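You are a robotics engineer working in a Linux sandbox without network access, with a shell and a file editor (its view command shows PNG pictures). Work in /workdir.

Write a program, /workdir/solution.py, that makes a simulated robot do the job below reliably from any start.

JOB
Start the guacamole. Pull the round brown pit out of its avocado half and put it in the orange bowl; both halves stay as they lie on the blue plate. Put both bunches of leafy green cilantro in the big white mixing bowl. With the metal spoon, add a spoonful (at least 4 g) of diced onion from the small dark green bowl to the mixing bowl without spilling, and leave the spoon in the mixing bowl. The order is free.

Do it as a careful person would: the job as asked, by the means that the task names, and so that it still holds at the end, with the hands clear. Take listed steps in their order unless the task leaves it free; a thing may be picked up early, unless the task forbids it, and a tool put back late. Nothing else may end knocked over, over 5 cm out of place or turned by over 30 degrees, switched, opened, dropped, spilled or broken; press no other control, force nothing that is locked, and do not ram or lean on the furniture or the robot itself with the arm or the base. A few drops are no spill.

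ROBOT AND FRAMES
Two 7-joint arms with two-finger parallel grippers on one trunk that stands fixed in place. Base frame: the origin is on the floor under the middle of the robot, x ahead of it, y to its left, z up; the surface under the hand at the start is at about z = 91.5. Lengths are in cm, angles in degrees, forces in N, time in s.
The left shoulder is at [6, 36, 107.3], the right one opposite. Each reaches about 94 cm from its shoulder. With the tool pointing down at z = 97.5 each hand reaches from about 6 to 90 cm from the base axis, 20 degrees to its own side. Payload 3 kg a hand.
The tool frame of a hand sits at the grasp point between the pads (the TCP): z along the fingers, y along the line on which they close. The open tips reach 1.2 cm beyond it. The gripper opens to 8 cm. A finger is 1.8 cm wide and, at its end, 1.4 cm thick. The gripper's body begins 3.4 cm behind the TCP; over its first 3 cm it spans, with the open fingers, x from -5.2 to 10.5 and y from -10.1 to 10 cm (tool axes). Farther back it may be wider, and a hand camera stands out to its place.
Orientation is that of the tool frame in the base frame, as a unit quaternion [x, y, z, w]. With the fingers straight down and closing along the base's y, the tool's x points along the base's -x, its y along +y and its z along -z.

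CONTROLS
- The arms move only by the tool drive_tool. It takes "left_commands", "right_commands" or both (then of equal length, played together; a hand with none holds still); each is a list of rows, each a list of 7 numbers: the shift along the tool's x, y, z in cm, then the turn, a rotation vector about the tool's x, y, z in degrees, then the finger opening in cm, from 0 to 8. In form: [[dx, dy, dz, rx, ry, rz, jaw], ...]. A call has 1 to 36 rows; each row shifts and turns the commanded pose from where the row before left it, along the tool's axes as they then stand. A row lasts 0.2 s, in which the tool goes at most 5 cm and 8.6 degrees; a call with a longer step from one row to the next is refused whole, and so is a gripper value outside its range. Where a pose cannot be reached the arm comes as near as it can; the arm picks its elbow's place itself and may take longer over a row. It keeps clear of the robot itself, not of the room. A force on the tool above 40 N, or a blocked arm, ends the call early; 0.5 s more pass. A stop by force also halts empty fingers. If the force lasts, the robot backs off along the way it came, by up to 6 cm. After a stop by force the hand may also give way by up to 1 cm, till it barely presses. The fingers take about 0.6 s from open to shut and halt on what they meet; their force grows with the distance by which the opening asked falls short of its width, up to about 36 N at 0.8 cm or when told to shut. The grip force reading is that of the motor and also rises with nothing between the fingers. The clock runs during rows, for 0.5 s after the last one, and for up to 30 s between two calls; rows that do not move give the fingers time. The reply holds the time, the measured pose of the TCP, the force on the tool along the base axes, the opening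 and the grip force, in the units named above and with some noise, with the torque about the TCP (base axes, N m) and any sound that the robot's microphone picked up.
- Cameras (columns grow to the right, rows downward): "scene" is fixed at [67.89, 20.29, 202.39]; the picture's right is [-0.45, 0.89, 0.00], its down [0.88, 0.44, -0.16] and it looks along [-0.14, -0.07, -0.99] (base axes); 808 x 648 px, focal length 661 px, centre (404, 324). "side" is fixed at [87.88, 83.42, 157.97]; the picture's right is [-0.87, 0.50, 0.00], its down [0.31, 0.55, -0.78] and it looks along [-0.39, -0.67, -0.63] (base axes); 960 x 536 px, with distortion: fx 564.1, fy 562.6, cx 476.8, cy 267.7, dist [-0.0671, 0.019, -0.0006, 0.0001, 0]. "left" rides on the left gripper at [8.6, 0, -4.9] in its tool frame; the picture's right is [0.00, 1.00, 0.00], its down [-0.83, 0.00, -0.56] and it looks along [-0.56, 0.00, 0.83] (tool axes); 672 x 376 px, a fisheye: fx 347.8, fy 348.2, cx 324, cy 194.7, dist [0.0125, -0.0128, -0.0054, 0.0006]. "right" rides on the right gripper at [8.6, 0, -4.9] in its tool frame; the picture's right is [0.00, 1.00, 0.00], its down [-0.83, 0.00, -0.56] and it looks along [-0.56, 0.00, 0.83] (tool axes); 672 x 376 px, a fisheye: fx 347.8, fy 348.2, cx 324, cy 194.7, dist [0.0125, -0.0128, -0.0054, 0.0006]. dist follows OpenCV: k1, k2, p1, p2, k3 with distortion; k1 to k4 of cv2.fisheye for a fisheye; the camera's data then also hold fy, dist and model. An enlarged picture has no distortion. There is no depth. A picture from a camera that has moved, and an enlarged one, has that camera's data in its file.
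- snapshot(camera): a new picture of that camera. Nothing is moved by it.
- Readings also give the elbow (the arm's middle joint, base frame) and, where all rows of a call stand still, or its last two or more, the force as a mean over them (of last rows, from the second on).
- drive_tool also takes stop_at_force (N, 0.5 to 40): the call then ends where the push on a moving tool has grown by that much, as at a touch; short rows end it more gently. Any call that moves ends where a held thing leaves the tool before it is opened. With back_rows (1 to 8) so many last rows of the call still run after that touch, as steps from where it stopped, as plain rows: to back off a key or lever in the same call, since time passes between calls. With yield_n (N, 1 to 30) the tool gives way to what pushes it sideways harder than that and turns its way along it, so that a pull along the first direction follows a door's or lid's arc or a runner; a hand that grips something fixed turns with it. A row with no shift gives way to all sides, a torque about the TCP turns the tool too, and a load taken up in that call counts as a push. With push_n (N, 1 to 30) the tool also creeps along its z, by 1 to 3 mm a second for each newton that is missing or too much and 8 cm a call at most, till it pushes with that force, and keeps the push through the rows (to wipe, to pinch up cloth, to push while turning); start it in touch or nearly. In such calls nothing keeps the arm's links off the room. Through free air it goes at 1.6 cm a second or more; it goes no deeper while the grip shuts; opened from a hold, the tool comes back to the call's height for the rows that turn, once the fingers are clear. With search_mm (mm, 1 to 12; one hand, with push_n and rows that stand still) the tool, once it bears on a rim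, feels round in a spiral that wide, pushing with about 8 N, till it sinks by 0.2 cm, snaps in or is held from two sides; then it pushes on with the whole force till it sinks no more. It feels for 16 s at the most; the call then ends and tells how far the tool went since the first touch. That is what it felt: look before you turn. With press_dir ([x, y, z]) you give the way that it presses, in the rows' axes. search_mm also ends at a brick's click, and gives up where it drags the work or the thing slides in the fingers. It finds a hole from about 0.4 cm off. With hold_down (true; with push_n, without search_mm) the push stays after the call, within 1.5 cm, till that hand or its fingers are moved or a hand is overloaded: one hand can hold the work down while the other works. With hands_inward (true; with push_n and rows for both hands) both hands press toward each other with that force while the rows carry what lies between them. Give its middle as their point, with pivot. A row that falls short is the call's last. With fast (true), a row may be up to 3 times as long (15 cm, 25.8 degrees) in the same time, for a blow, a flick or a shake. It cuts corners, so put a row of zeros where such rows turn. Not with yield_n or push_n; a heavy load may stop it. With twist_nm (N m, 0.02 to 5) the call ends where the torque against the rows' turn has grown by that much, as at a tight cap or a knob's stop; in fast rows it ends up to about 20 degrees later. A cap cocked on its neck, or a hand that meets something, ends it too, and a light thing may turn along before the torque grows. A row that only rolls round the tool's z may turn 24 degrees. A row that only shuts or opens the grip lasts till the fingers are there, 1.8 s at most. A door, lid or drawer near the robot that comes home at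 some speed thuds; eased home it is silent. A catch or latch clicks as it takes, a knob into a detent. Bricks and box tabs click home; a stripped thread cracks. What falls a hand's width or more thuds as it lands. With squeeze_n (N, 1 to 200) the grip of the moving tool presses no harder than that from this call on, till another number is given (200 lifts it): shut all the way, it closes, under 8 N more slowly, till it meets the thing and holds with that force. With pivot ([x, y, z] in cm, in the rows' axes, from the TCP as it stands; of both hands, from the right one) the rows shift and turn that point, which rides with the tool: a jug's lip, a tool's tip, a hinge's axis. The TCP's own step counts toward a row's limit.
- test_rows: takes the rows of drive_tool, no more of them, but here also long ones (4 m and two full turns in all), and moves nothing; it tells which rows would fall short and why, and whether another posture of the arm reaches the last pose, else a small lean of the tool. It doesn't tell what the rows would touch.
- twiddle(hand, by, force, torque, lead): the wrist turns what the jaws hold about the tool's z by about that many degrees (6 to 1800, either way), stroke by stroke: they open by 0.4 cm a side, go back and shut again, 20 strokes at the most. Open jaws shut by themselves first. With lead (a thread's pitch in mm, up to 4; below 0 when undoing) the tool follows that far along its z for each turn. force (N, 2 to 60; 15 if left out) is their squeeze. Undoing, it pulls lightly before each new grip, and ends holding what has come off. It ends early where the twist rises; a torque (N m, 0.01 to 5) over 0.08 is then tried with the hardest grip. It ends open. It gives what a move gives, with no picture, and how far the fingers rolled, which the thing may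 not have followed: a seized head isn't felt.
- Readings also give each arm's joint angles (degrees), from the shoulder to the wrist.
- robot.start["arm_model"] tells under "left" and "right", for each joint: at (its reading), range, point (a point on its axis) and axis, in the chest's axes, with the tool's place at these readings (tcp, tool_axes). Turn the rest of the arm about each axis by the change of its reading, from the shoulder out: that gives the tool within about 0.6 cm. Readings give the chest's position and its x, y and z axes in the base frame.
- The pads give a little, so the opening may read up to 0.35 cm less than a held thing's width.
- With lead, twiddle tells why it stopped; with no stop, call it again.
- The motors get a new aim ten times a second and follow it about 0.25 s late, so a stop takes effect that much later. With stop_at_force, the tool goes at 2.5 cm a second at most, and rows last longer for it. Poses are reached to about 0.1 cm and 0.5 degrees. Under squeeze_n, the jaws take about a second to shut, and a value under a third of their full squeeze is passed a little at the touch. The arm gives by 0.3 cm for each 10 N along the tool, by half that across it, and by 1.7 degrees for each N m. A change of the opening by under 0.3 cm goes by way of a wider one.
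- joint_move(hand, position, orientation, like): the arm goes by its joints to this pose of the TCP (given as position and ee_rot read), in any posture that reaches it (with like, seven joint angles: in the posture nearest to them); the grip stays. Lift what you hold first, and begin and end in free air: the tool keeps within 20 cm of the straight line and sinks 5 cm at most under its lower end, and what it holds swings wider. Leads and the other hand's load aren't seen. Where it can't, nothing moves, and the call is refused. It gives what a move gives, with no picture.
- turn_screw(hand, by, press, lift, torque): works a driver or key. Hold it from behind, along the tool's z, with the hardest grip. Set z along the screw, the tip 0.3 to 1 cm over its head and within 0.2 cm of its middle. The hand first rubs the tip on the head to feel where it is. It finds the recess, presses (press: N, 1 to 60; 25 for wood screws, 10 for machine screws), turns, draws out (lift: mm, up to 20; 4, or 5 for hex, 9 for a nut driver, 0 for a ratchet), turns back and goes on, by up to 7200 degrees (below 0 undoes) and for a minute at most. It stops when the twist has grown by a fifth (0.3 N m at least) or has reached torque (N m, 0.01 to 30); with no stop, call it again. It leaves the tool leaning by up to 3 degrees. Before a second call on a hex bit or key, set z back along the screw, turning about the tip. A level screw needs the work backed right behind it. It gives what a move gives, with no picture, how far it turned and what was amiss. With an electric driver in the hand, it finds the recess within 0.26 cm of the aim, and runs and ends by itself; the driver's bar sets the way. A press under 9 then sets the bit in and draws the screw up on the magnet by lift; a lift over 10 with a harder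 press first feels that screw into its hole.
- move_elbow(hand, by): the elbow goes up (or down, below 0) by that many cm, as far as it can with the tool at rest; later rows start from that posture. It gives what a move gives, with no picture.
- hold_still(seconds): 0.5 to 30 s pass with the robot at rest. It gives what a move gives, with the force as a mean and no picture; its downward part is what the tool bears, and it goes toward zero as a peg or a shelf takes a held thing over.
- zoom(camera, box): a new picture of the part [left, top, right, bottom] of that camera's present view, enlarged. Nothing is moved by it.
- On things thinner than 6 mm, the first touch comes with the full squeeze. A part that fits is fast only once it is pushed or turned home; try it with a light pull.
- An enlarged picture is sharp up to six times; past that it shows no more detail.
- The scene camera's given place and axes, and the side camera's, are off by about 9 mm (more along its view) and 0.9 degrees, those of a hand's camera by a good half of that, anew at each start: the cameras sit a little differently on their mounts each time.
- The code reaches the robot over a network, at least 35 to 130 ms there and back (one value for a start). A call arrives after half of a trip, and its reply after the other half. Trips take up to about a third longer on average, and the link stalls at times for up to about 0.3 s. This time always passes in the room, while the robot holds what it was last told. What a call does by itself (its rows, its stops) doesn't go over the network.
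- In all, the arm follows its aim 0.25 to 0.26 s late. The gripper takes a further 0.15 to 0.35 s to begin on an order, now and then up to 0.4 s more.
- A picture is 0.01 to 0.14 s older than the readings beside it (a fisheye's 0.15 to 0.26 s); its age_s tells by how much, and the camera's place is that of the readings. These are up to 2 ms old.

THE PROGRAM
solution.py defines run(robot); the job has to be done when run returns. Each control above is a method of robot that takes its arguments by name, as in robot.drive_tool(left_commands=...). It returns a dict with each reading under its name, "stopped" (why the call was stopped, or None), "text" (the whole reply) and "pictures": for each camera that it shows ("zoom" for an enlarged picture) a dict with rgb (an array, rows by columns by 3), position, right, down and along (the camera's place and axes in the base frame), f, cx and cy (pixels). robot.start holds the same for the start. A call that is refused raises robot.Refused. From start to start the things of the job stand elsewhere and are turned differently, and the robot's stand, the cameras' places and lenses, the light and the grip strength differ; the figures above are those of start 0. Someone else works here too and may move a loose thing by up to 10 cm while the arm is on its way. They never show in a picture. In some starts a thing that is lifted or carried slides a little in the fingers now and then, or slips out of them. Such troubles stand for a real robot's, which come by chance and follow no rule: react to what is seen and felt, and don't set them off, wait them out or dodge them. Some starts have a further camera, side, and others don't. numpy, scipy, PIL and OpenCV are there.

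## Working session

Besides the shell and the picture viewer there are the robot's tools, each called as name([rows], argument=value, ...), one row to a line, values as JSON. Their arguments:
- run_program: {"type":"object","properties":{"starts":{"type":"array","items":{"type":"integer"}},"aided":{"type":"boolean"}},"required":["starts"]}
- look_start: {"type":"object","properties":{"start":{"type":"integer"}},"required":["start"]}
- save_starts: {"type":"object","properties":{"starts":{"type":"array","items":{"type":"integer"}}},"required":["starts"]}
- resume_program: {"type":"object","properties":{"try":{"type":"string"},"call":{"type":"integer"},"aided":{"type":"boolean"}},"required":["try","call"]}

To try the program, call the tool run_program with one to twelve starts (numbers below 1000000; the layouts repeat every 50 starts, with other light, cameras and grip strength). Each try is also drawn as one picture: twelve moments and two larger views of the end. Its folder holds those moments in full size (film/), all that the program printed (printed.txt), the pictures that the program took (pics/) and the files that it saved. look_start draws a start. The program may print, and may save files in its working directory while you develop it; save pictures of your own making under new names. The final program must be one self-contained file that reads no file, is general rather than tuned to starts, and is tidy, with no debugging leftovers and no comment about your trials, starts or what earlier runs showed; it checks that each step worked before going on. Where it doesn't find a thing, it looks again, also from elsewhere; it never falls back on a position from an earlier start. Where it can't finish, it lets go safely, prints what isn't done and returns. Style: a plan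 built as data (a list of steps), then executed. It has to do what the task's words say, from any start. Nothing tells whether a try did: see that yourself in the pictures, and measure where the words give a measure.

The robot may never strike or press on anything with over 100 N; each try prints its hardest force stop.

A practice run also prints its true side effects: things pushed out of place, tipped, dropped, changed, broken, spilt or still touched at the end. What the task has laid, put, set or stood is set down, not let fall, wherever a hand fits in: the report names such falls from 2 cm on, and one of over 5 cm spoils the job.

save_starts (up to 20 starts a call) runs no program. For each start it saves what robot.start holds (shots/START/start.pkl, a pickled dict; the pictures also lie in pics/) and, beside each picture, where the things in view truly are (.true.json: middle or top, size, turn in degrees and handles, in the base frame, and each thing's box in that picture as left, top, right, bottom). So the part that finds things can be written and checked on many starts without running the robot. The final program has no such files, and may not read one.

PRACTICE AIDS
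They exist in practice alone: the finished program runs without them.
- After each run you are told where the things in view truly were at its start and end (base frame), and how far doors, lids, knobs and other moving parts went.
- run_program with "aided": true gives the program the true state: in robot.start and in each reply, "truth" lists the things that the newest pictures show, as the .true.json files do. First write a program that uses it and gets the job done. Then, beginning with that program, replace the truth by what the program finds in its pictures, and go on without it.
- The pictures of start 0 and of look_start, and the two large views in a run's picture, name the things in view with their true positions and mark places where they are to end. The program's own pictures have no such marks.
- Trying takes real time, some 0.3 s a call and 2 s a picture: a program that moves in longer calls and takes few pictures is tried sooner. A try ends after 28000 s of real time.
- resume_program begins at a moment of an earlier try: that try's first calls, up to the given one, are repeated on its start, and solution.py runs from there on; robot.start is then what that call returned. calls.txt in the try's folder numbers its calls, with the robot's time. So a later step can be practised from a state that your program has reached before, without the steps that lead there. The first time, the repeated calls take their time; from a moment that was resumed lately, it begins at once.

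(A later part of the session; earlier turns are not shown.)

```bash
cd /workdir; ls runs/022_start6 | head -80; cut -c1-230 runs/022_start6/log.txt | head -150; cat runs/022_start6/printed.txt
```

```text
calls.txt
film
film.png
log.txt
pics
printed.txt
solution.py
v01_find_things-survey.pk
v02_take_pit-survey.pk
v03_take_pit-use.pk
v04_take_pit-use.pk
v05_take_pit-use.pk
v06_take_pit-use.pk
v07_take_pit.pk
v08_take_pit.pk
v09_take_pit.pk
v10_take_pit.pk
v11_take_pit.pk
v12_put_pit.pk
v13_pit_is_in_bowl-look_down_on.pk
v14_take_spoon-survey.pk
v15_take_spoon-look_down_on.pk
v16_take_spoon-hover_over_spoon.pk
v17_take_spoon-hover_over_spoon.pk
v18_take_spoon-hover_over_spoon.pk
v19_add_onion-spot_cilantro.pk
v20_add_onion-measure_grip.pk
v21_add_onion-scoop.pk
v22_add_onion-scoop.pk
v23_add_onion-pour.pk
v24_add_onion-measure_grip.pk
v25_add_onion-scoop.pk
v26_add_onion-scoop.pk
v27_add_onion-pour.pk
v28_add_onion-measure_grip.pk
v29_add_onion-scoop.pk
v30_add_onion-scoop.pk
v31_add_onion-pour.pk
v32_add_onion-measure_grip.pk
v33_add_onion-scoop.pk
v34_add_onion-scoop.pk
v35_add_onion-pour.pk
v36_take_bunch-survey.pk
v37_take_bunch-use.pk
v38_take_bunch-use.pk
v39_take_bunch-use.pk
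v40_take_bunch-use.pk
v41_take_bunch.pk
v42_take_bunch.pk
v43_take_bunch.pk
v44_put_bunch.pk
v45_bunches_are_in_bowl.pk
v46_take_bunch-survey.pk
v47_take_bunch.pk
v48_take_bunch.pk
v49_take_bunch.pk
v50_put_bunch.pk
v51_bunches_are_in_bowl.pk
#1 3.2 travel<park<wide_views<survey<find_things [ 34.99  48.03 126.35] w 8.03 F [0.1, -0.7, 0.6] [  3 -45 -16 128 -11  95  -9]  
#2 6.8 travel<park<wide_views<survey<find_things [ 35.   -47.98 126.35] w 7.98 F [-0.1, -0.6, -0.3] [ 11 -46 -20 128 -14  97  -5]  
#3 v01 find_things-survey
#4 v02 take_pit-survey
#5 12.0 travel<aim<use<take_pit [ 42.    10.1  111.41] w 8.03 F [-0.5, 0.1, -0.3] [ 23 -20  12 133   4  66   4]  
#6 13.0 settle<use<take_pit [ 41.92  10.05 111.52] w 8.03 F [0.4, -0.4, -0.4] [ 23 -20  12 133   4  67   4]  
#7 v03 take_pit-use
#8 15.4 travel<aim<use<take_pit [ 47.59  20.54 111.47] w 8.03 F [0.3, 0.0, -0.3] [ 17 -20   3 133   1  67  -8]  
#9 16.3 settle<use<take_pit [ 47.54  20.64 111.49] w 8.03 F [-0.4, 0.5, -0.5] [ 17 -20   3 133   1  66  -9]  
#10 v04 take_pit-use
#11 20.2 travel<aim<use<take_pit [ 51.99  11.98 108.27] w 8.03 F [-0.4, 0.3, -0.7] [ 26  -3   7 120 -17  68 -68]  
#12 21.1 settle<use<take_pit [ 52.22  11.97 108.19] w 8.03 F [0.4, 0.0, -0.2] [ 26  -3   6 120 -17  68 -68]  
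#13 v05 take_pit-use
#14 22.0 move<rise<travel<aim<use<take_pit [ 52.22  11.97 109.49] w 8.03 F [-0.7, -0.2, 0.1] [ 26  -3   7 119 -17  70 -69]  
#15 25.8 travel<aim<use<take_pit [ 47.7   12.14 110.66] w 8.03 F [0.2, 1.2, 0.4] [  34  -25   -4  150  -32   27 -133]  
#16 26.7 settle<use<take_pit [ 47.64  12.05 110.54] w 8.03 F [0.1, 0.7, -0.3] [  34  -25   -4  150  -32   27 -132]  
#17 v06 take_pit-use
    NOTE mount [-0.25  0.06  0.18  0.   -0.01 -0.  ]  [([150, 65, 69, 102, 85, 95], 490, 0.026)]
#18 32.4 travel<approach<take_pit [ 68.88  35.1  104.2 ] w 4.16 F [0.0, 0.7, 0.6] [ 13  16 -13 103   4  62 -83]  
#19 v07 take_pit
    NOTE pit Found(centre=array([72.03, 35.16, 95.3 ]), yaw=0.0) err [ 0.03 -0.04] yaw 180.0 [np.float64(0.8495183545951576)]
#20 33.7 move<rise<travel<approach<take_pit [ 68.85  35.11 109.5 ] w 4.16 F [-0.2, -0.2, 0.3] [ 13  13 -13  98   4  69 -83]  
#21 35.6 travel<approach<take_pit [ 71.92  35.23 104.3 ] w 4.16 F [1.3, 0.3, 0.2] [ 14  21 -15  94   6  65 -93]  
#22 v08 take_pit
    NOTE pit Found(centre=array([71.96, 35.03, 95.3 ]), yaw=0.0) err [-0.04 -0.17] yaw 180.0 [np.float64(0.8427492840406144)]
#23 36.9 move<take_pit [71.85 35.14 98.88] w 4.16 F [0.4, -0.5, -0.4] [ 13  24 -14  98   7  58 -94]  
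#24 37.9 settle<take_pit [72.01 35.   98.85] w 4.16 F [-1.0, -0.1, 0.3] [ 13  24 -14  98   7  58 -93]  
#25 40.9 move<lower<take_pit [71.9  34.98 96.32] w 4.16 F [0.2, 0.0, 0.7] [ 13  26 -14 100   7  55 -93] stopped in row 12 (left hand): the force on the tool changed by as much as was asked; the commanded pose now lies on the row's
#26 v09 take_pit
    NOTE pit Found(centre=array([72.06, 34.53, 95.3 ]), yaw=0.0) err [ 0.06 -0.67] yaw -180.0 [np.float64(0.8392284894918651)]
#27 41.8 move<take_pit [71.9  34.96 96.29] w 4.23 F [-1.0, -0.9, 2.7] [ 13  26 -14 100   7  55 -93]  
#28 42.7 grip<take_pit [71.97 34.97 96.31] w 3.14 F [0.1, -0.6, 3.3] [ 13  26 -14 100   7  55 -93]  
#29 43.5 grip<take_pit [71.97 34.97 96.31] w 3.14 F [0.6, -0.6, 3.3] [ 13  26 -14 100   7  55 -93]  
#30 v10 take_pit
#31 45.7 move<take_pit [71.95 34.97 98.15] w 3.14 F [0.1, -0.5, -0.7] [ 13  25 -14  98   7  58 -93]  
#32 v11 take_pit
    NOTE flesh (np.int64(508), np.int64(2401))  []
#33 47.3 move<rise<travel<approach<put_pit [ 71.95  35.01 104.43] w 3.14 F [0.1, 0.0, 0.1] [ 13  21 -14  94   5  66 -92]  
#34 51.1 travel<approach<put_pit [ 46.93  37.3  104.53] w 3.14 F [0.3, 0.4, 0.1] [ 12 -23 -13 146  -6  57 -87]  
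#35 v12 put_pit
    NOTE orange bowl Found(centre=array([50.09, 37.84, 91.5 ]), yaw=0.0) err [ 0.09 -0.16] yaw -180.0 [np.float32(0.7643862)]
#36 53.2 move<put_pit [50.1  37.78 98.  ] w 3.14 F [0.1, 0.7, 0.2] [ 12 -11 -15 145  -4  46 -89]  
#37 55.9 move<lower<put_pit [50.18 37.8  95.13] w 3.14 F [0.1, -0.2, 0.3] [ 12  -7 -15 146  -3  41 -90] stopped in row 11 (left hand): the force on the tool changed by as much as was asked; the commanded pose now lies on the row's
#38 57.1 open<put_pit [50.17 37.8  95.12] w 4.53 F [-0.7, -0.3, 0.6] [ 12  -7 -15 146  -3  41 -90]  
#39 58.6 move<rise<put_pit [ 50.15  37.8  104.45] w 4.53 F [0.2, -0.4, 0.3] [ 12 -17 -14 140  -5  56 -88]  
#40 59.8 move<rise<travel<aim<look_down_on<pit_is_in_bowl [ 50.16  37.88 109.59] w 4.53 F [0.9, 0.3, 0.1] [ 12 -20 -13 136  -5  64 -88]  
#41 63.7 travel<aim<look_down_on<pit_is_in_bowl [ 45.78  36.82 109.58] w 4.53 F [-0.4, -0.5, 0.0] [  17  -45  -20  164  -41   31 -138]  
#42 v13 pit_is_in_bowl-look_down_on
    NOTE orange bowl Found(centre=array([49.92, 37.95, 91.5 ]), yaw=0.0) err [-0.08 -0.05] yaw -180.0 [np.float32(0.85765827)]
#43 70.0 travel<park<wide_views<survey<take_spoon [ 34.87  47.97 126.25] w 4.53 F [0.7, 0.6, 0.9] [-22 -42   0 129   0  94 -22]  
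#44 v14 take_spoon-survey
#45 81.2 travel<aim<look_down_on<take_spoon [ 47.75  12.86 110.64] w 4.53 F [-0.8, -0.4, -0.1] [  36  -27   -8  152  -25   22 -150]  
#46 v15 take_spoon-look_down_on
    NOTE onion bowl Found(centre=array([54.6, 11.9, 91.5]), yaw=0.0) err [ 0.1 -0.1] yaw -180.0 [np.float32(0.8039079)]
#47 89.1 travel<approach<hover_over_spoon<take_spoon [ 39.26  12.   109.54] w 3.03 F [0.3, 0.1, 0.1] [ -3 -23  22 139  42  79  58]  
#48 90.9 travel<approach<hover_over_spoon<take_spoon [ 39.03  11.96 105.13] w 3.03 F [-0.1, -0.6, -0.1] [ -3 -22  23 145  47  70  58]  
#49 v16 take_spoon-hover_over_spoon
    NOTE spoon Found(centre=array([40.33, 10.18, 91.5 ]), yaw=np.float64(240.48739841439124)) err [ 0.03 -0.12] yaw -119.0 [np.float64(0.6024161747096931)]
#50 93.8 travel<approach<hover_over_spoon<take_spoon [ 41.85  12.69 105.08] w 3.03 F [-0.1, 0.4, -0.7] [ -4 -17  23 141  44  70  57]  
#51 v17 take_spoon-hover_over_spoon
    NOTE spoon Found(centre=array([40.27, 10.11, 91.5 ]), yaw=np.float64(240.00206192714248)) err [-0.03 -0.19] yaw -119.0 [np.float64(0.5885908554166462)]
    NOTE room [np.float64(-3.8906198414561866), np.float64(-3.8906198414561866), np.float64(7.875505026367523), np.float64(9.368739456379043)]  []
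#52 96.8 move<rise<travel<turn_spoon_round<take_spoon [ 41.83  12.7  109.55] w 3.03 F [-0.6, -0.6, -0.8] [ -4 -20  21 137  43  76  60]  
#53 99.8 travel<turn_spoon_round<take_spoon [ 39.9    9.29 104.51] w 3.03 F [-0.1, 0.2, 0.1] [ -6 -25  42 142  19  59  83]  
#54 101.3 travel<lower_onto_spoon<turn_spoon_round<take_spoon [39.9   9.37 99.24] w 3.03 F [-0.2, 0.7, -0.1] [ -7 -19  45 146  18  49  85]  
#55 102.3 settle<lower_onto_spoon<turn_spoon_round<take_spoon [39.92  9.35 99.11] w 3.03 F [0.2, 0.2, -0.4] [ -7 -19  45 146  18  49  85]  
#56 105.6 move<lower<lower_onto_spoon<turn_spoon_round<take_spoon [39.9   9.4  93.65] w 3.03 F [-0.5, 0.0, 0.4] [-10 -11  49 149  13  39  89]  
#57 106.8 grip<turn_spoon_round<take_spoon [39.9   9.4  93.65] w 0.55 F [-0.1, -0.3, 0.6] [-10 -11  49 149  13  39  88]  
#58 107.5 grip<turn_spoon_round<take_spoon [39.9   9.41 93.65] w 0.55 F [0.3, -0.2, 1.0] [-10 -11  49 149  13  39  88]  
#59 109.1 move<rise<travel<turn_spoon_round<take_spoon [ 39.87   9.36 101.09] w 0.57 F [0.9, 0.5, -0.7] [ -8 -22  45 145  19  53  83]  
#60 116.0 travel<turn_spoon_round<take_spoon [40.77 10.78 96.63] w 0.54 F [0.1, 0.0, -1.2] [ 20 -12  16 148   5  43 -88]  
#61 119.7 move<lower<turn_spoon_round<take_spoon [40.72 10.76 93.6 ] w 0.54 F [-0.3, 0.1, 1.0] [ 20  -8  17 150   4  37 -86] stopped in row 15 (left hand): the force on the tool changed by as much as was asked; the commanded pose 
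#62 120.8 open<turn_spoon_round<take_spoon [40.73 10.76 93.6 ] w 2.96 F [0.0, 0.4, 0.3] [ 20  -8  17 150   4  37 -86]  
#63 122.8 move<rise<travel<approach<hover_over_spoon<take_spoon [ 40.74  10.68 109.47] w 2.96 F [0.0, 0.7, -0.2] [ 21 -22  14 138   6  64 -88]  
#64 125.8 travel<approach<hover_over_spoon<take_spoon [ 38.71   7.37 105.04] w 2.96 F [0.4, 0.9, 0.0] [ 18 -12  35 135 -27  71 -57]  
#65 v18 take_spoon-hover_over_spoon
    NOTE spoon Found(centre=array([40.15,  9.57, 91.5 ]), yaw=np.float64(60.06634518223257)) err [0.15 0.07] yaw 60.0 [np.float64(0.6384439716755994)]
#66 129.2 travel<lower_onto_spoon<take_spoon [38.62  6.91 98.48] w 2.96 F [0.0, 0.4, -0.7] [ 17  -5  36 138 -33  65 -48]  
#67 130.1 settle<lower_onto_spoon<take_spoon [38.68  7.01 98.62] w 2.96 F [-0.3, -0.4, -0.4] [ 17  -5  36 138 -33  65 -49]  
#68 133.5 move<lower<lower_onto_spoon<take_spoon [38.68  7.01 93.16] w 2.96 F [0.4, -0.1, -0.2] [ 17   3  36 139 -39  61 -41]  
#69 134.6 grip<take_spoon [38.67  7.01 93.16] w 0.88 F [0.3, 0.0, 0.3] [ 17   3  36 139 -39  61 -41]  
#70 135.4 grip<take_spoon [38.67  7.01 93.16] w 0.88 F [-1.1, 1.1, -0.6] [ 17   3  36 139 -39  61 -41]  
#71 v19 add_onion-spot_cilantro
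#72 140.5 move<rise<travel<approach<hold_spoon_over<measure_grip<add_onion [ 38.72   6.94 105.53] w 0.88 F [0.3, -0.1, 0.1] [ 18 -12  34 133 -27  72 -57]  
#73 143.8 travel<approach<hold_spoon_over<measure_grip<add_onion [ 61.02   8.04 105.82] w 0.88 F [-1.1, 0.5, -0.8] [ 10  10  26 114 -47  56 -80]  
#74 v20 add_onion-measure_grip
    NOTE mixing bowl Found(centre=array([71.91, 14.12, 91.5 ]), yaw=0.0) err [-0.09 -0.38] yaw -180.0 [np.float32(0.6964076)]
    NOTE grip [-0.11 -0.01]  [(array([-0.11, -0.01,  0.  ]), np.float64(0.6430352932034281))]
#75 147.2 travel<approach<hold_spoon_over<scoop<add_onion [ 46.52   5.45 105.84] w 0.88 F [-0.9, 0.0, -0.4] [ 16  -8  31 132 -38  57 -74]  
#76 v21 add_onion-scoop
    NOTE onion bowl Found(centre=array([54.72, 11.98, 91.5 ]), yaw=0.0) err [ 0.22 -0.02] yaw -180.0 [np.float32(0.5113366)]
#77 151.1 sweep<scoop<add_onion [ 48.54   7.08 107.94] w 0.88 F [0.3, -0.7, -1.0] [  14    0   12  117   23   76 -124]  
#78 152.0 settle<scoop<add_onion [ 48.47   7.14 107.93] w 0.88 F [0.6, 0.6, 0.3] [  14    0   12  117   23   76 -124]  
#79 v22 add_onion-scoop
    NOTE onion bowl None  []
#80 159.1 sweep<scoop<add_onion [46.74  5.75 97.07] w 0.88 F [0.4, 0.3, -0.9] [ 23   2  23 135 -52  52 -59]  
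#81 162.0 scoop<add_onion [46.69  5.81 97.05] w 0.88 F [-0.3, 0.5, -0.2] [ 23   2  24 135 -52  53 -59]  
#82 164.4 move<scoop<add_onion [ 46.86   5.81 103.41] w 0.88 F [0.1, 0.4, -0.4] [ 23  -5  24 133 -45  57 -68]  
#83 168.9 travel<approach<hold_spoon_over<pour<add_onion [ 63.97   8.02 103.41] w 0.88 F [0.3, -0.9, -1.2] [ 17  15  17 110 -52  55 -77]  
#84 v23 add_onion-pour
    NOTE mixing bowl Found(centre=array([71.95, 14.08, 91.5 ]), yaw=0.0) err [-0.05 -0.42] yaw -180.0 [np.float32(0.6242262)]
#85 174.9 sweep<pour<add_onion [ 66.66  10.07 106.29] w 0.88 F [0.3, -0.1, -1.1] [  -6   36   31   74    7   90 -120]  
#86 178.3 travel<approach<hold_spoon_over<measure_grip<add_onion [ 63.76   7.72 105.76] w 0.88 F [0.9, 0.5, -0.6] [ 13  14  22 108 -48  57 -82]  
#87 v24 add_onion-measure_grip
    NOTE mixing bowl Found(centre=array([72.01, 14.15, 91.5 ]), yaw=0.0) err [ 0.01 -0.35] yaw 180.0 [np.float32(0.7520445)]
    NOTE grip [-0.04  0.31]  [(array([-0.04,  0.31, -0.03]), np.float64(0.7199700392856381))]
#88 181.8 travel<approach<hold_spoon_over<scoop<add_onion [ 46.51   5.58 105.74] w 0.87 F [-0.1, 0.9, -0.2] [ 18  -7  28 132 -38  58 -74]  
#89 v25 add_onion-scoop
    NOTE onion bowl Found(centre=array([54.79, 12.02, 91.5 ]), yaw=0.0) err [0.29 0.02] yaw -180.0 [np.float32(0.52107835)]
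#90 185.7 sweep<scoop<add_onion [ 48.54   7.14 107.92] w 0.87 F [0.3, -0.5, -0.7] [  17    0   10  117   23   75 -124]  
#91 186.7 settle<scoop<add_onion [ 48.55   7.16 107.87] w 0.87 F [-0.4, 0.3, 0.0] [  17    0   10  117   23   76 -124]  
#92 v26 add_onion-scoop
    NOTE onion bowl None  []
#93 193.7 sweep<scoop<add_onion [46.77  5.79 97.01] w 0.87 F [0.0, -0.7, 0.2] [ 26   2  20 135 -52  52 -60]  
#94 196.7 scoop<add_onion [46.78  5.85 97.07] w 0.87 F [-1.2, 0.2, -0.8] [ 25   2  21 135 -51  52 -60]  
#95 199.0 move<scoop<add_onion [ 46.85   5.89 103.39] w 0.87 F [-0.6, 0.1, -1.0] [ 26  -5  21 133 -45  57 -68]  
#96 203.6 travel<approach<hold_spoon_over<pour<add_onion [ 64.05   8.09 103.32] w 0.87 F [0.4, -0.7, -0.8] [ 19  15  15 110 -51  54 -78]  
#97 v27 add_onion-pour
    NOTE mixing bowl Found(centre=array([71.99, 14.07, 91.5 ]), yaw=0.0) err [-0.01 -0.43] yaw 180.0 [np.float32(0.62382567)]
#98 209.6 sweep<pour<add_onion [ 66.65  10.12 106.07] w 0.87 F [0.3, -0.2, 0.2] [  -2   34   26   75   11   89 -122]  
#99 213.0 travel<approach<hold_spoon_over<measure_grip<add_onion [ 63.76   7.76 105.65] w 0.87 F [0.4, -0.3, -1.3] [ 17  13  17 109 -46  56 -83]  
#100 v28 add_onion-measure_grip
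    NOTE mixing bowl Found(centre=array([71.99, 14.15, 91.5 ]), yaw=0.0) err [-0.01 -0.35] yaw 180.0 [np.float32(0.7398746)]
    NOTE grip [-0.12  3.03]  [(array([-0.12,  3.03, -0.09]), np.float64(0.7347387785898516))]
#101 216.6 travel<approach<hold_spoon_over<scoop<add_onion [ 46.55   5.63 105.82] w 0.87 F [-0.4, 0.1, -0.9] [ 23  -7  23 132 -38  57 -74]  
#102 v29 add_onion-scoop
    NOTE onion bowl Found(centre=array([54.77, 11.96, 91.5 ]), yaw=0.0) err [ 0.27 -0.04] yaw 180.0 [np.float32(0.53297013)]
#103 220.5 sweep<scoop<add_onion [ 48.48   7.15 107.9 ] w 0.87 F [0.1, 0.6, -0.8] [  21    0    6  117   24   75 -124]  
#104 221.4 settle<scoop<add_onion [ 48.55   7.05 107.86] w 0.87 F [0.5, 0.8, -0.8] [  21    0    6  117   23   76 -124]  
#105 v30 add_onion-scoop
    NOTE onion bowl None  []
#106 228.5 sweep<scoop<add_onion [46.77  5.71 96.99] w 0.86 F [-0.3, 0.1, 0.0] [ 30   2  17 135 -51  52 -60]  
#107 231.4 scoop<add_onion [46.8   5.71 97.01] w 0.85 F [-1.2, 0.4, -0.4] [ 29   2  17 135 -52  52 -60]  
#108 233.8 move<scoop<add_onion [ 46.82   5.75 103.46] w 0.85 F [0.0, 0.5, -0.1] [ 29  -4  18 133 -45  57 -68]  
#109 238.3 travel<approach<hold_spoon_over<pour<add_onion [ 64.06   7.91 103.38] w 0.85 F [-0.1, 0.3, -1.3] [ 23  15  11 110 -50  54 -79]  
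#110 v31 add_onion-pour
    NOTE mixing bowl Found(centre=array([71.93, 14.08, 91.5 ]), yaw=0.0) err [-0.07 -0.42] yaw 180.0 [np.float32(0.6181076)]
#111 244.4 sweep<pour<add_onion [ 66.68   9.87 106.17] w 0.85 F [0.5, -0.5, -0.3] [   0   34   22   74   12   90 -123]  
#112 247.8 travel<approach<hold_spoon_over<measure_grip<add_onion [ 63.7    7.64 105.76] w 0.85 F [0.5, 0.5, 0.0] [ 20  13  14 109 -46  55 -83]  
#113 v32 add_onion-measure_grip
    NOTE mixing bowl Found(centre=array([71.93, 14.14, 91.5 ]), yaw=0.0) err [-0.07 -0.36] yaw 180.0 [np.float32(0.7482828)]
    NOTE grip [-0.71  2.66]  [(array([-0.71,  2.66, -0.06]), np.float64(0.6944358985282207))]
#114 251.3 travel<approach<hold_spoon_over<scoop<add_onion [ 47.12   5.95 105.83] w 0.82 F [0.8, -0.2, -0.7] [ 26  -7  20 132 -43  58 -71]  
#115 v33 add_onion-scoop
    NOTE onion bowl Found(centre=array([54.61, 11.93, 91.5 ]), yaw=0.0) err [ 0.11 -0.07] yaw 180.0 [np.float32(0.5361111)]
#116 255.1 sweep<scoop<add_onion [ 48.6    7.25 107.29] w 0.82 F [-0.2, 0.1, 1.1] [  24    0    3  118   21   73 -123]  
#117 256.1 settle<scoop<add_onion [ 48.6    7.25 107.26] w 0.82 F [-0.1, 0.3, 0.6] [  24    0    3  118   21   73 -123]  
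#118 v34 add_onion-scoop
    NOTE onion bowl None  []
#119 263.1 sweep<scoop<add_onion [47.2   6.15 97.1 ] w 0.83 F [0.2, 0.1, -0.9] [ 33   3  14 135 -55  54 -58]  
Trouble with a spoonful of onion and the spoon in the mixing bowl: row 10 steps farther than a row can; nothing moved.
Trouble with a spoonful of onion and the spoon in the mixing bowl: row 10 steps farther than a row can; nothing moved.
Trouble with a spoonful of onion and the spoon in the mixing bowl: row 10 steps farther than a row can; nothing moved.
Trouble with a spoonful of onion and the spoon in the mixing bowl: row 10 steps farther than a row can; nothing moved.
Not done: a spoonful of onion and the spoon in the mixing bowl.
```

```bash
cd /workdir; cut -c1-210 runs/022_start6/log.txt | sed -n '151,230p'
```

```text
#120 266.0 scoop<add_onion [47.23  6.14 97.12] w 0.78 F [-0.8, -0.5, -0.2] [ 32   3  14 135 -55  54 -57]  
#121 268.4 move<scoop<add_onion [ 47.26   6.22 103.51] w 0.78 F [-0.1, 0.1, 0.2] [ 32  -4  15 133 -49  58 -66]  
#122 272.9 travel<approach<hold_spoon_over<pour<add_onion [ 64.56   8.37 103.57] w 0.78 F [-1.2, -0.5, -1.6] [ 25  15   9 110 -53  54 -76]  
#123 v35 add_onion-pour
    NOTE mixing bowl Found(centre=array([72.14, 14.11, 91.5 ]), yaw=0.0) err [ 0.14 -0.39] yaw 180.0 [np.float32(0.6174747)]
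#124 279.1 sweep<pour<add_onion [ 67.09  10.19 105.75] w 0.78 F [0.6, -0.2, -0.1] [   4   33   17   75   13   88 -124]  
#125 283.9 travel<put_back<let_go [38.65  6.99 99.17] w 0.76 F [1.3, 0.2, -0.4] [ 19  -6  34 138 -32  66 -49]  
#126 287.9 move<lower<put_back<let_go [38.65  7.03 93.51] w 0.76 F [0.4, 0.1, 0.5] [ 19   2  34 139 -39  61 -42] stopped in row 18 (left hand): the force on the tool changed by as much as was asked; the command
#127 289.1 open<put_back<let_go [38.64  7.03 93.51] w 2.36 F [-0.3, 0.1, 0.5] [ 19   2  34 139 -39  61 -42]  
#128 290.3 open<free_hand<let_go [38.65  7.03 93.51] w 3.88 F [0.0, 0.9, -0.1] [ 19   2  34 139 -39  61 -42]  
#129 292.2 move<rise<free_hand<let_go [ 38.6    7.05 109.51] w 3.88 F [-0.4, 0.6, 0.0] [ 20 -15  32 131 -26  77 -60]  
#130 297.2 travel<park<wide_views<survey<take_bunch [ 35.    48.03 126.29] w 3.88 F [0.2, -0.2, -0.8] [-16 -42  -4 128  -3  94 -19]  
#131 v36 take_bunch-survey
#132 304.2 travel<aim<use<take_bunch [ 52.96   1.91 111.46] w 7.98 F [0.5, 0.5, 0.6] [ 35   8   4 102  -1  70  -5]  
#133 305.2 settle<use<take_bunch [ 53.05   1.99 111.48] w 7.98 F [0.6, -0.3, -0.8] [ 35   8   4 101   0  70  -5]  
#134 v37 take_bunch-use
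#135 307.2 travel<aim<use<take_bunch [ 44.57  10.54 111.6 ] w 7.98 F [-0.2, -0.7, 0.8] [ 41   8  10 101  -1  70   7]  
#136 308.2 settle<use<take_bunch [ 44.59  10.37 111.42] w 7.98 F [0.1, -1.1, 0.4] [ 41   8  10 102  -1  70   6]  
#137 v38 take_bunch-use
#138 312.0 travel<aim<use<take_bunch [ 54.96  11.49 108.2 ] w 7.98 F [0.0, -0.2, 0.5] [ 38  27  14  80 -23  80 -68]  
#139 312.9 settle<use<take_bunch [ 54.95  11.49 108.21] w 7.98 F [0.2, 0.3, 0.8] [ 38  27  14  80 -23  80 -68]  
#140 v39 take_bunch-use
#141 313.7 move<rise<travel<aim<use<take_bunch [ 54.84  11.41 109.51] w 7.98 F [-0.2, -0.2, -1.1] [ 38  27  14  78 -23  81 -69]  
#142 317.5 travel<aim<use<take_bunch [ 50.68  10.04 110.64] w 7.98 F [-0.2, 0.8, -0.3] [  27    3   20  121  -28   27 -136]  
#143 318.5 settle<use<take_bunch [ 50.56  10.12 110.65] w 7.98 F [0.3, 0.0, 1.0] [  27    3   20  121  -29   28 -135]  
#144 v40 take_bunch-use
    NOTE mount [ 0.05  0.71 -0.14 -0.01  0.    0.  ]  [([133, 83, 76, 79, 96, 104], 483, 0.027)]
#145 322.5 travel<approach<take_bunch [ 61.94 -23.76 111.53] w 7.98 F [0.3, -0.3, -0.6] [  14   -8   -1  130   -9   34 -163]  
#146 v41 take_bunch
    NOTE cilantro Found(centre=array([ 63.66, -24.19,  97.5 ]), yaw=2.25) err [-1.14  2.31] yaw -180.0 [np.float32(0.8055301)]
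#147 324.1 travel<approach<take_bunch [ 63.42 -24.17 111.53] w 7.98 F [0.3, -0.5, 0.5] [  14   -6   -1  127   -8   34 -164]  
#148 v42 take_bunch
    NOTE cilantro Found(centre=array([ 63.86, -24.18,  97.5 ]), yaw=0.0) err [-0.94  2.32] yaw -180.0 [np.float32(0.8128161)]
#149 325.7 move<take_bunch [ 63.66 -24.26 103.97] w 7.98 F [-0.3, -0.4, 0.5] [  13    0   -1  132  -12   24 -158]  
#150 326.7 settle<take_bunch [ 63.88 -24.22 104.11] w 7.98 F [-0.3, -0.6, -0.2] [  13    0   -1  132  -12   24 -158]  
#151 v43 take_bunch
    NOTE still (np.float64(7.113434284925461), np.float64(6.682956337928772), np.float32(0.86993146))  [(np.float64(7.113434284925461), np.float64(6.682956337928772), np.float32(0.86993146))]
#152 331.3 move<lower<take_bunch [ 63.93 -24.07  97.51] w 7.98 F [-0.6, -1.3, 0.7] [  13    7   -2  134  -17   15 -153]  
#153 332.1 move<take_bunch [ 63.91 -24.07  97.68] w 7.98 F [0.8, -0.9, 0.8] [  13    7   -2  134  -17   15 -153]  
#154 335.6 grip<take_bunch [ 63.92 -24.06  97.68] w 4.83 F [-0.1, -0.6, -0.9] [  13    7   -2  134  -17   15 -153]  
#155 336.4 grip<take_bunch [ 63.92 -24.06  97.68] w 4.83 F [0.0, 0.8, -0.5] [  13    7   -2  134  -17   15 -153]  
#156 339.1 move<take_bunch [ 63.84 -24.03 109.7 ] w 4.83 F [-0.9, -1.1, -0.7] [  12   -4    0  128  -10   32 -160]  
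#157 343.9 travel<put_bunch [ 68.47  14.99 109.68] w 4.83 F [0.2, 0.8, 1.0] [  34   46   11   50   -9   71 -175]  
#158 v44 put_bunch
    NOTE mixing bowl Found(centre=array([71.85, 14.04, 91.5 ]), yaw=0.0) err [-0.15 -0.46] yaw 180.0 [np.float32(0.41156542)]
#159 348.7 move<lower<put_bunch [ 68.6   15.   100.98] w 4.83 F [0.5, -0.1, -0.1] [  32   46   11   62  -10   59 -174] stopped in row 21 (right hand): the force on the tool changed by as much as was asked; the 
#160 349.8 open<put_bunch [ 68.6   15.   100.98] w 6.32 F [0.3, -0.4, -0.7] [  32   46   11   62  -10   59 -174]  
#161 352.4 move<put_bunch [ 67.5   14.11 108.9 ] w 6.32 F [0.8, 0.3, -0.3] [  32   41   13   60  -10   67 -174]  
#162 353.1 move<rise<travel<aim<bunches_are_in_bowl [ 67.43  14.17 109.55] w 6.32 F [-0.6, -0.3, -0.4] [  32   41   13   59  -10   68 -174]  
#163 355.7 travel<aim<bunches_are_in_bowl [ 65.62  10.05 114.52] w 6.32 F [0.7, 0.9, -0.7] [  30   17    8  102  -18   16 -160]  
#164 v45 bunches_are_in_bowl
    NOTE mixing bowl Found(centre=array([72.15, 14.39, 91.5 ]), yaw=0.0) err [ 0.15 -0.11] yaw 180.0 [np.float32(0.7122845)]
    NOTE leaf area 77.546875  []
#165 363.2 travel<park<wide_views<survey<take_bunch [ 35.12 -48.17 126.23] w 6.32 F [-0.2, -0.5, 0.2] [  5 -45 -17 128 -12  95  -8]  
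#166 v46 take_bunch-survey
#167 372.4 travel<approach<take_bunch [ 61.69 -31.81 111.39] w 8.02 F [0.0, -0.1, 0.1] [  56  -17  -50  132  -23   36 -162]  
#168 v47 take_bunch
    NOTE cilantro Found(centre=array([ 63.57, -32.2 ,  97.5 ]), yaw=3) err [-0.53 -0.1 ] yaw -180.0 [np.float32(0.0)]
#169 374.0 travel<approach<take_bunch [ 63.56 -32.29 111.41] w 8.02 F [-0.1, -0.6, -0.2] [  58  -13  -53  129  -18   35 -166]  
#170 v48 take_bunch
    NOTE cilantro Found(centre=array([ 63.55, -32.25,  97.5 ]), yaw=3) err [-0.55 -0.15] yaw -180.0 [np.float32(0.0)]
#171 375.6 move<take_bunch [ 63.59 -32.32 103.79] w 8.02 F [-0.3, 0.3, 0.3] [  62   -3  -59  135   -6   22 -175]  
#172 376.5 settle<take_bunch [ 63.58 -32.19 104.  ] w 8.02 F [-0.2, 0.2, -0.1] [  62   -4  -59  135   -8   22 -174]  
#173 v49 take_bunch
    NOTE still (np.float64(6.846292465925217), np.float64(7.185858368873596), np.float32(0.8391053))  [(np.float64(6.846292465925217), np.float64(7.185858368873596), np.float32(0.8391053))]
#174 381.1 move<lower<take_bunch [ 63.61 -32.21  97.44] w 8.02 F [-0.1, 1.4, -0.5] [  59    9  -53  137   23   14 -196]  
#175 381.9 move<take_bunch [ 63.6  -32.21  97.61] w 8.02 F [-0.2, 0.0, -0.6] [  59    9  -53  137   22   14 -196]  
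#176 385.1 grip<take_bunch [ 63.62 -32.22  97.62] w 5.86 F [0.2, 0.5, 0.1] [  59    9  -53  136   22   14 -196]  
#177 385.8 grip<take_bunch [ 63.62 -32.22  97.62] w 5.86 F [0.2, 0.8, 0.3] [  59    9  -53  136   22   14 -196]  
#178 388.6 move<take_bunch [ 63.58 -32.16 109.63] w 5.86 F [-0.6, 0.3, 0.6] [  63  -12  -58  130  -20   32 -165]  
#179 393.7 travel<put_bunch [ 71.71  10.66 109.46] w 5.86 F [0.7, 0.2, -0.3] [  53   48  -35   53   28   71 -192]  
#180 v50 put_bunch
    NOTE mixing bowl Found(centre=array([71.85, 14.3 , 91.5 ]), yaw=0.0) err [-0.15 -0.2 ] yaw 180.0 [np.float32(0.54622865)]
#181 397.0 move<lower<put_bunch [ 71.79  10.58 104.58] w 5.84 F [-0.3, -0.1, -0.3] [  54   48  -33   60   28   64 -194] stopped in row 13 (right hand): the force on the tool changed by as much as was asked; the
#182 398.2 open<put_bunch [ 71.78  10.58 104.6 ] w 7.35 F [0.0, 0.5, -0.6] [  55   48  -33   60   28   64 -194]  
#183 400.7 move<put_bunch [ 70.59   9.72 112.47] w 7.35 F [0.5, 0.0, 0.4] [  53   43  -33   56   25   72 -192]  
#184 403.3 travel<aim<bunches_are_in_bowl [ 65.68  10.29 114.53] w 7.35 F [0.7, -0.4, -0.6] [  75   22  -40  101   24   18 -190]  
#185 v51 bunches_are_in_bowl
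    NOTE mixing bowl Found(centre=array([72.14, 14.39, 91.5 ]), yaw=0.0) err [ 0.14 -0.11] yaw 180.0 [np.float32(0.6861087)]
    NOTE leaf area 146.59375  []
```

```bash
cd /workdir; cat runs/022_start1/printed.txt; grep -n -E "put_back|let_go|stopped|NOTE" runs/022_start1/log.txt | cut -c1-250 | head -80
```

```text
Trouble with a spoonful of onion and the spoon in the mixing bowl: row 10 steps farther than a row can; nothing moved.
Trouble with a spoonful of onion and the spoon in the mixing bowl: row 10 steps farther than a row can; nothing moved.
Trouble with a spoonful of onion and the spoon in the mixing bowl: row 10 steps farther than a row can; nothing moved.
Trouble with a spoonful of onion and the spoon in the mixing bowl: row 10 steps farther than a row can; nothing moved.
Trouble with the first bunch of cilantro in the mixing bowl: the cilantro isn't where it was.
Trouble with the first bunch of cilantro in the mixing bowl: the left hand can't reach [ 74.  18. 112.].
Trouble with the second bunch of cilantro in the mixing bowl: the left hand can't reach [ 74.  18. 112.].
Trouble with the second bunch of cilantro in the mixing bowl: the left hand can't reach [ 74.  18. 112.].
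Trouble with the second bunch of cilantro in the mixing bowl: the left hand can't reach [ 74.  18. 112.].
Trouble with the second bunch of cilantro in the mixing bowl: the left hand can't reach [ 74.  18. 112.].
Not done: a spoonful of onion and the spoon in the mixing bowl; the first bunch of cilantro in the mixing bowl; the second bunch of cilantro in the mixing bowl.
18:    NOTE mount [-0.07  0.49 -0.39 -0.   -0.01  0.02]  [([145, 71, 76, 70, 63, 75], 414, 0.071)]
21:    NOTE pit Found(centre=array([71.98, 35.18, 95.3 ]), yaw=0.0) err [-0.02 -0.02] yaw 180.0 [np.float64(0.8250455610518094)]
24:    NOTE pit Found(centre=array([72.  , 35.19, 95.3 ]), yaw=0.0) err [ 0.   -0.01] yaw 180.0 [np.float64(0.8393647487633429)]
27:#24 38.7 move<lower<take_pit [72.02 35.09 96.32] w 4.24 F [0.1, 0.5, 0.6] [  6  26  -6 100   3  55 -80] stopped in row 12 (left hand): the force on the tool changed by as much as was asked; the commanded pose now lies on the row's line, as far alo
29:    NOTE pit Found(centre=array([72.01, 35.15, 95.3 ]), yaw=0.0) err [ 0.01 -0.05] yaw 180.0 [np.float64(0.7813069513147618)]
36:    NOTE flesh (np.int64(713), np.int64(2441))  []
40:    NOTE orange bowl Found(centre=array([44.6 , 38.48, 91.5 ]), yaw=0.0) err [ 0.1  -0.12] yaw 139.0 [np.float32(0.62114966)]
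42:#36 54.8 move<lower<put_pit [44.63 38.58 95.15] w 3.13 F [-0.1, -0.6, -0.4] [  4 -16  -8 156  -3  40 -80] stopped in row 11 (left hand): the force on the tool changed by as much as was asked; the commanded pose now lies on the row's line, as far a
48:    NOTE orange bowl Found(centre=array([44.38, 38.65, 91.5 ]), yaw=0.0) err [-0.12  0.05] yaw 139.0 [np.float32(0.85933256)]
53:    NOTE onion bowl Found(centre=array([54.57, 11.97, 91.5 ]), yaw=0.0) err [ 0.07 -0.03] yaw 180.0 [np.float32(0.8212845)]
57:    NOTE spoon Found(centre=array([42.31, 12.45, 91.5 ]), yaw=np.float64(277.5869664488496)) err [ 0.11 -0.55] yaw -84.0 [np.float64(0.41237527719204303)]
60:    NOTE spoon Found(centre=array([42.56, 12.94, 91.5 ]), yaw=np.float64(273.27017832433467)) err [ 0.36 -0.06] yaw -84.0 [np.float64(0.434326878488196)]
61:    NOTE room [np.float64(1.0104194367607224), np.float64(2.462034753745696), np.float64(-2.041756998837886), np.float64(-0.7125695696447849)]  []
72:    NOTE mixing bowl Found(centre=array([71.83, 14.16, 91.5 ]), yaw=0.0) err [-0.17 -0.34] yaw 180.0 [np.float32(0.6177784)]
73:    NOTE grip [ 0.12 -0.48]  [(array([ 0.12, -0.48,  0.04]), np.float64(0.7533524251383382))]
76:    NOTE onion bowl Found(centre=array([54.55, 12.  , 91.5 ]), yaw=0.0) err [ 0.05 -0.  ] yaw 180.0 [np.float32(0.41666648)]
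80:    NOTE onion bowl None  []
86:    NOTE mixing bowl Found(centre=array([71.88, 14.15, 91.5 ]), yaw=0.0) err [-0.12 -0.35] yaw 180.0 [np.float32(0.62445456)]
90:    NOTE mixing bowl Found(centre=array([72.  , 14.27, 91.5 ]), yaw=0.0) err [ 0.   -0.23] yaw 180.0 [np.float32(0.77287185)]
91:    NOTE grip [0.26 0.29]  [(array([0.26, 0.29, 0.01]), np.float64(0.7134209873539553))]
94:    NOTE onion bowl Found(centre=array([54.78, 12.1 , 91.5 ]), yaw=0.0) err [0.28 0.1 ] yaw 180.0 [np.float32(0.4440223)]
98:    NOTE onion bowl None  []
104:    NOTE mixing bowl Found(centre=array([71.89, 14.14, 91.5 ]), yaw=0.0) err [-0.11 -0.36] yaw 180.0 [np.float32(0.64838934)]
108:    NOTE mixing bowl Found(centre=array([72.04, 14.27, 91.5 ]), yaw=0.0) err [ 0.04 -0.23] yaw 180.0 [np.float32(0.76299846)]
109:    NOTE grip [0.14 0.66]  [(array([0.14, 0.66, 0.  ]), np.float64(0.6952498370819242))]
112:    NOTE onion bowl Found(centre=array([54.56, 11.99, 91.5 ]), yaw=0.0) err [ 0.06 -0.01] yaw 180.0 [np.float32(0.4178005)]
116:    NOTE onion bowl None  []
122:    NOTE mixing bowl Found(centre=array([71.91, 14.14, 91.5 ]), yaw=0.0) err [-0.09 -0.36] yaw 180.0 [np.float32(0.6596234)]
126:    NOTE mixing bowl Found(centre=array([72.16, 14.33, 91.5 ]), yaw=0.0) err [ 0.16 -0.17] yaw 180.0 [np.float32(0.74155235)]
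127:    NOTE grip [0.24 1.26]  [(array([0.24, 1.26, 0.  ]), np.float64(0.7124213161521681))]
130:    NOTE onion bowl Found(centre=array([54.76, 12.08, 91.5 ]), yaw=0.0) err [0.26 0.08] yaw 180.0 [np.float32(0.4439201)]
134:    NOTE onion bowl None  []
140:    NOTE mixing bowl Found(centre=array([71.93, 14.16, 91.5 ]), yaw=0.0) err [-0.07 -0.34] yaw 180.0 [np.float32(0.6628936)]
142:#111 263.3 travel<put_back<let_go [ 42.4   15.97 105.49] w 0.25 F [-0.3, -0.4, -0.6] [ -2 -29  20 152  54  56  77]  
143:#112 265.1 travel<put_back<let_go [42.56 16.14 99.74] w 0.25 F [1.3, 3.7, 18.2] [ -1 -22  22 155  57  47  72]  
144:#113 266.3 move<lower<put_back<let_go [42.58 16.1  99.64] w 0.25 F [0.2, -0.1, -0.4] [ -1 -22  22 155  58  47  72] stopped in row 3 (left hand): the force on the tool changed by as much as was asked; the commanded pose now lies on the row's line,
145:#114 267.5 open<put_back<let_go [42.58 16.1  99.61] w 2.43 F [0.0, -0.7, 0.8] [ -1 -22  22 155  58  47  72]  
146:#115 268.6 open<free_hand<let_go [42.58 16.1  99.61] w 3.93 F [-0.2, 0.4, -0.2] [ -1 -22  22 155  58  47  72]  
147:#116 270.3 move<rise<free_hand<let_go [ 42.73  16.08 109.52] w 3.93 F [-0.3, -0.5, -0.1] [ -3 -32  19 148  49  61  83]  
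163:    NOTE mount [ 0.02 -0.24 -0.29  0.    0.   -0.02]  [([82, 120, 69, 109, 61, 120], 521, 0.038)]
166:    NOTE cilantro Found(centre=array([ 63.81, -24.3 ,  97.5 ]), yaw=2.25) err [-0.99  2.2 ] yaw 180.0 [np.float32(0.8345924)]
170:    NOTE still (np.float64(6.975563425570726), np.float64(6.776719376444817), np.float32(0.8799518))  [(np.float64(6.975563425570726), np.float64(6.776719376444817), np.float32(0.8799518))]
178:    NOTE mixing bowl None  []
180:    NOTE mixing bowl None  []
187:    NOTE mixing bowl None  []
190:    NOTE mixing bowl None  []
193:    NOTE mixing bowl None  []
195:    NOTE mixing bowl None  []
200:    NOTE cilantro Found(centre=array([ 63.8 , -32.68,  97.5 ]), yaw=6) err [-0.4  -0.28] yaw -180.0 [np.float32(0.0)]
204:    NOTE still (np.float64(6.126048058271408), np.float64(7.245134383440018), np.float32(0.8276648))  [(np.float64(6.126048058271408), np.float64(7.245134383440018), np.float32(0.8276648))]
212:    NOTE mixing bowl None  []
214:    NOTE mixing bowl None  []
215:#171 379.3 move<lower<put_bunch [ 68.25  15.08 101.08] w 5.35 F [0.4, -0.4, 0.0] [  45   46   -9   63    7   59 -182] stopped in row 20 (right hand): the force on the tool changed by as much as was asked; the commanded pose now lies on the row's 
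221:    NOTE mixing bowl None  []
224:    NOTE mixing bowl None  []
227:    NOTE mixing bowl None  []
229:    NOTE mixing bowl None  []
242:    NOTE cilantro None  [np.float32(0.0)]
245:    NOTE cilantro None  [np.float32(0.0)]
248:    NOTE cilantro None  [np.float32(0.0)]
250:    NOTE cilantro None  [np.float32(0.0)]
254:    NOTE mixing bowl None  []
257:    NOTE mixing bowl None  []
260:    NOTE mixing bowl None  []
262:    NOTE mixing bowl Found(centre=array([70.63, 35.51, 91.5 ]), yaw=0.0) err [27.03 22.31] yaw -97.0 [np.float32(0.47802782)]
263:    NOTE leaf area 21.46875  []
268:    NOTE cilantro Found(centre=array([73.87, 17.58, 97.5 ]), yaw=222) err [3.87 4.18] yaw -139.0 [np.float32(0.4590561)]
273:    NOTE mixing bowl None  []
276:    NOTE mixing bowl None  []
279:    NOTE mixing bowl None  []
281:    NOTE mixing bowl None  []
282:#220 466.3 open<free_hand<let_go [ 63.26  34.69 132.43] w 7.93 F [-0.3, -0.5, 0.1] [  32  -22  -26  119  -26   38 -157]  
287:    NOTE cilantro Found(centre=array([73.7 , 17.73, 97.5 ]), yaw=225) err [3.7  4.33] yaw -139.0 [np.float32(0.46066394)]
292:    NOTE mixing bowl None  []
295:    NOTE mixing bowl None  []
298:    NOTE mixing bowl None  []
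300:    NOTE mixing bowl None  []
305:    NOTE cilantro Found(centre=array([73.85, 17.58, 97.5 ]), yaw=222) err [3.85 4.18] yaw -139.0 [np.float32(0.47476512)]
310:    NOTE mixing bowl None  []
313:    NOTE mixing bowl None  []
```

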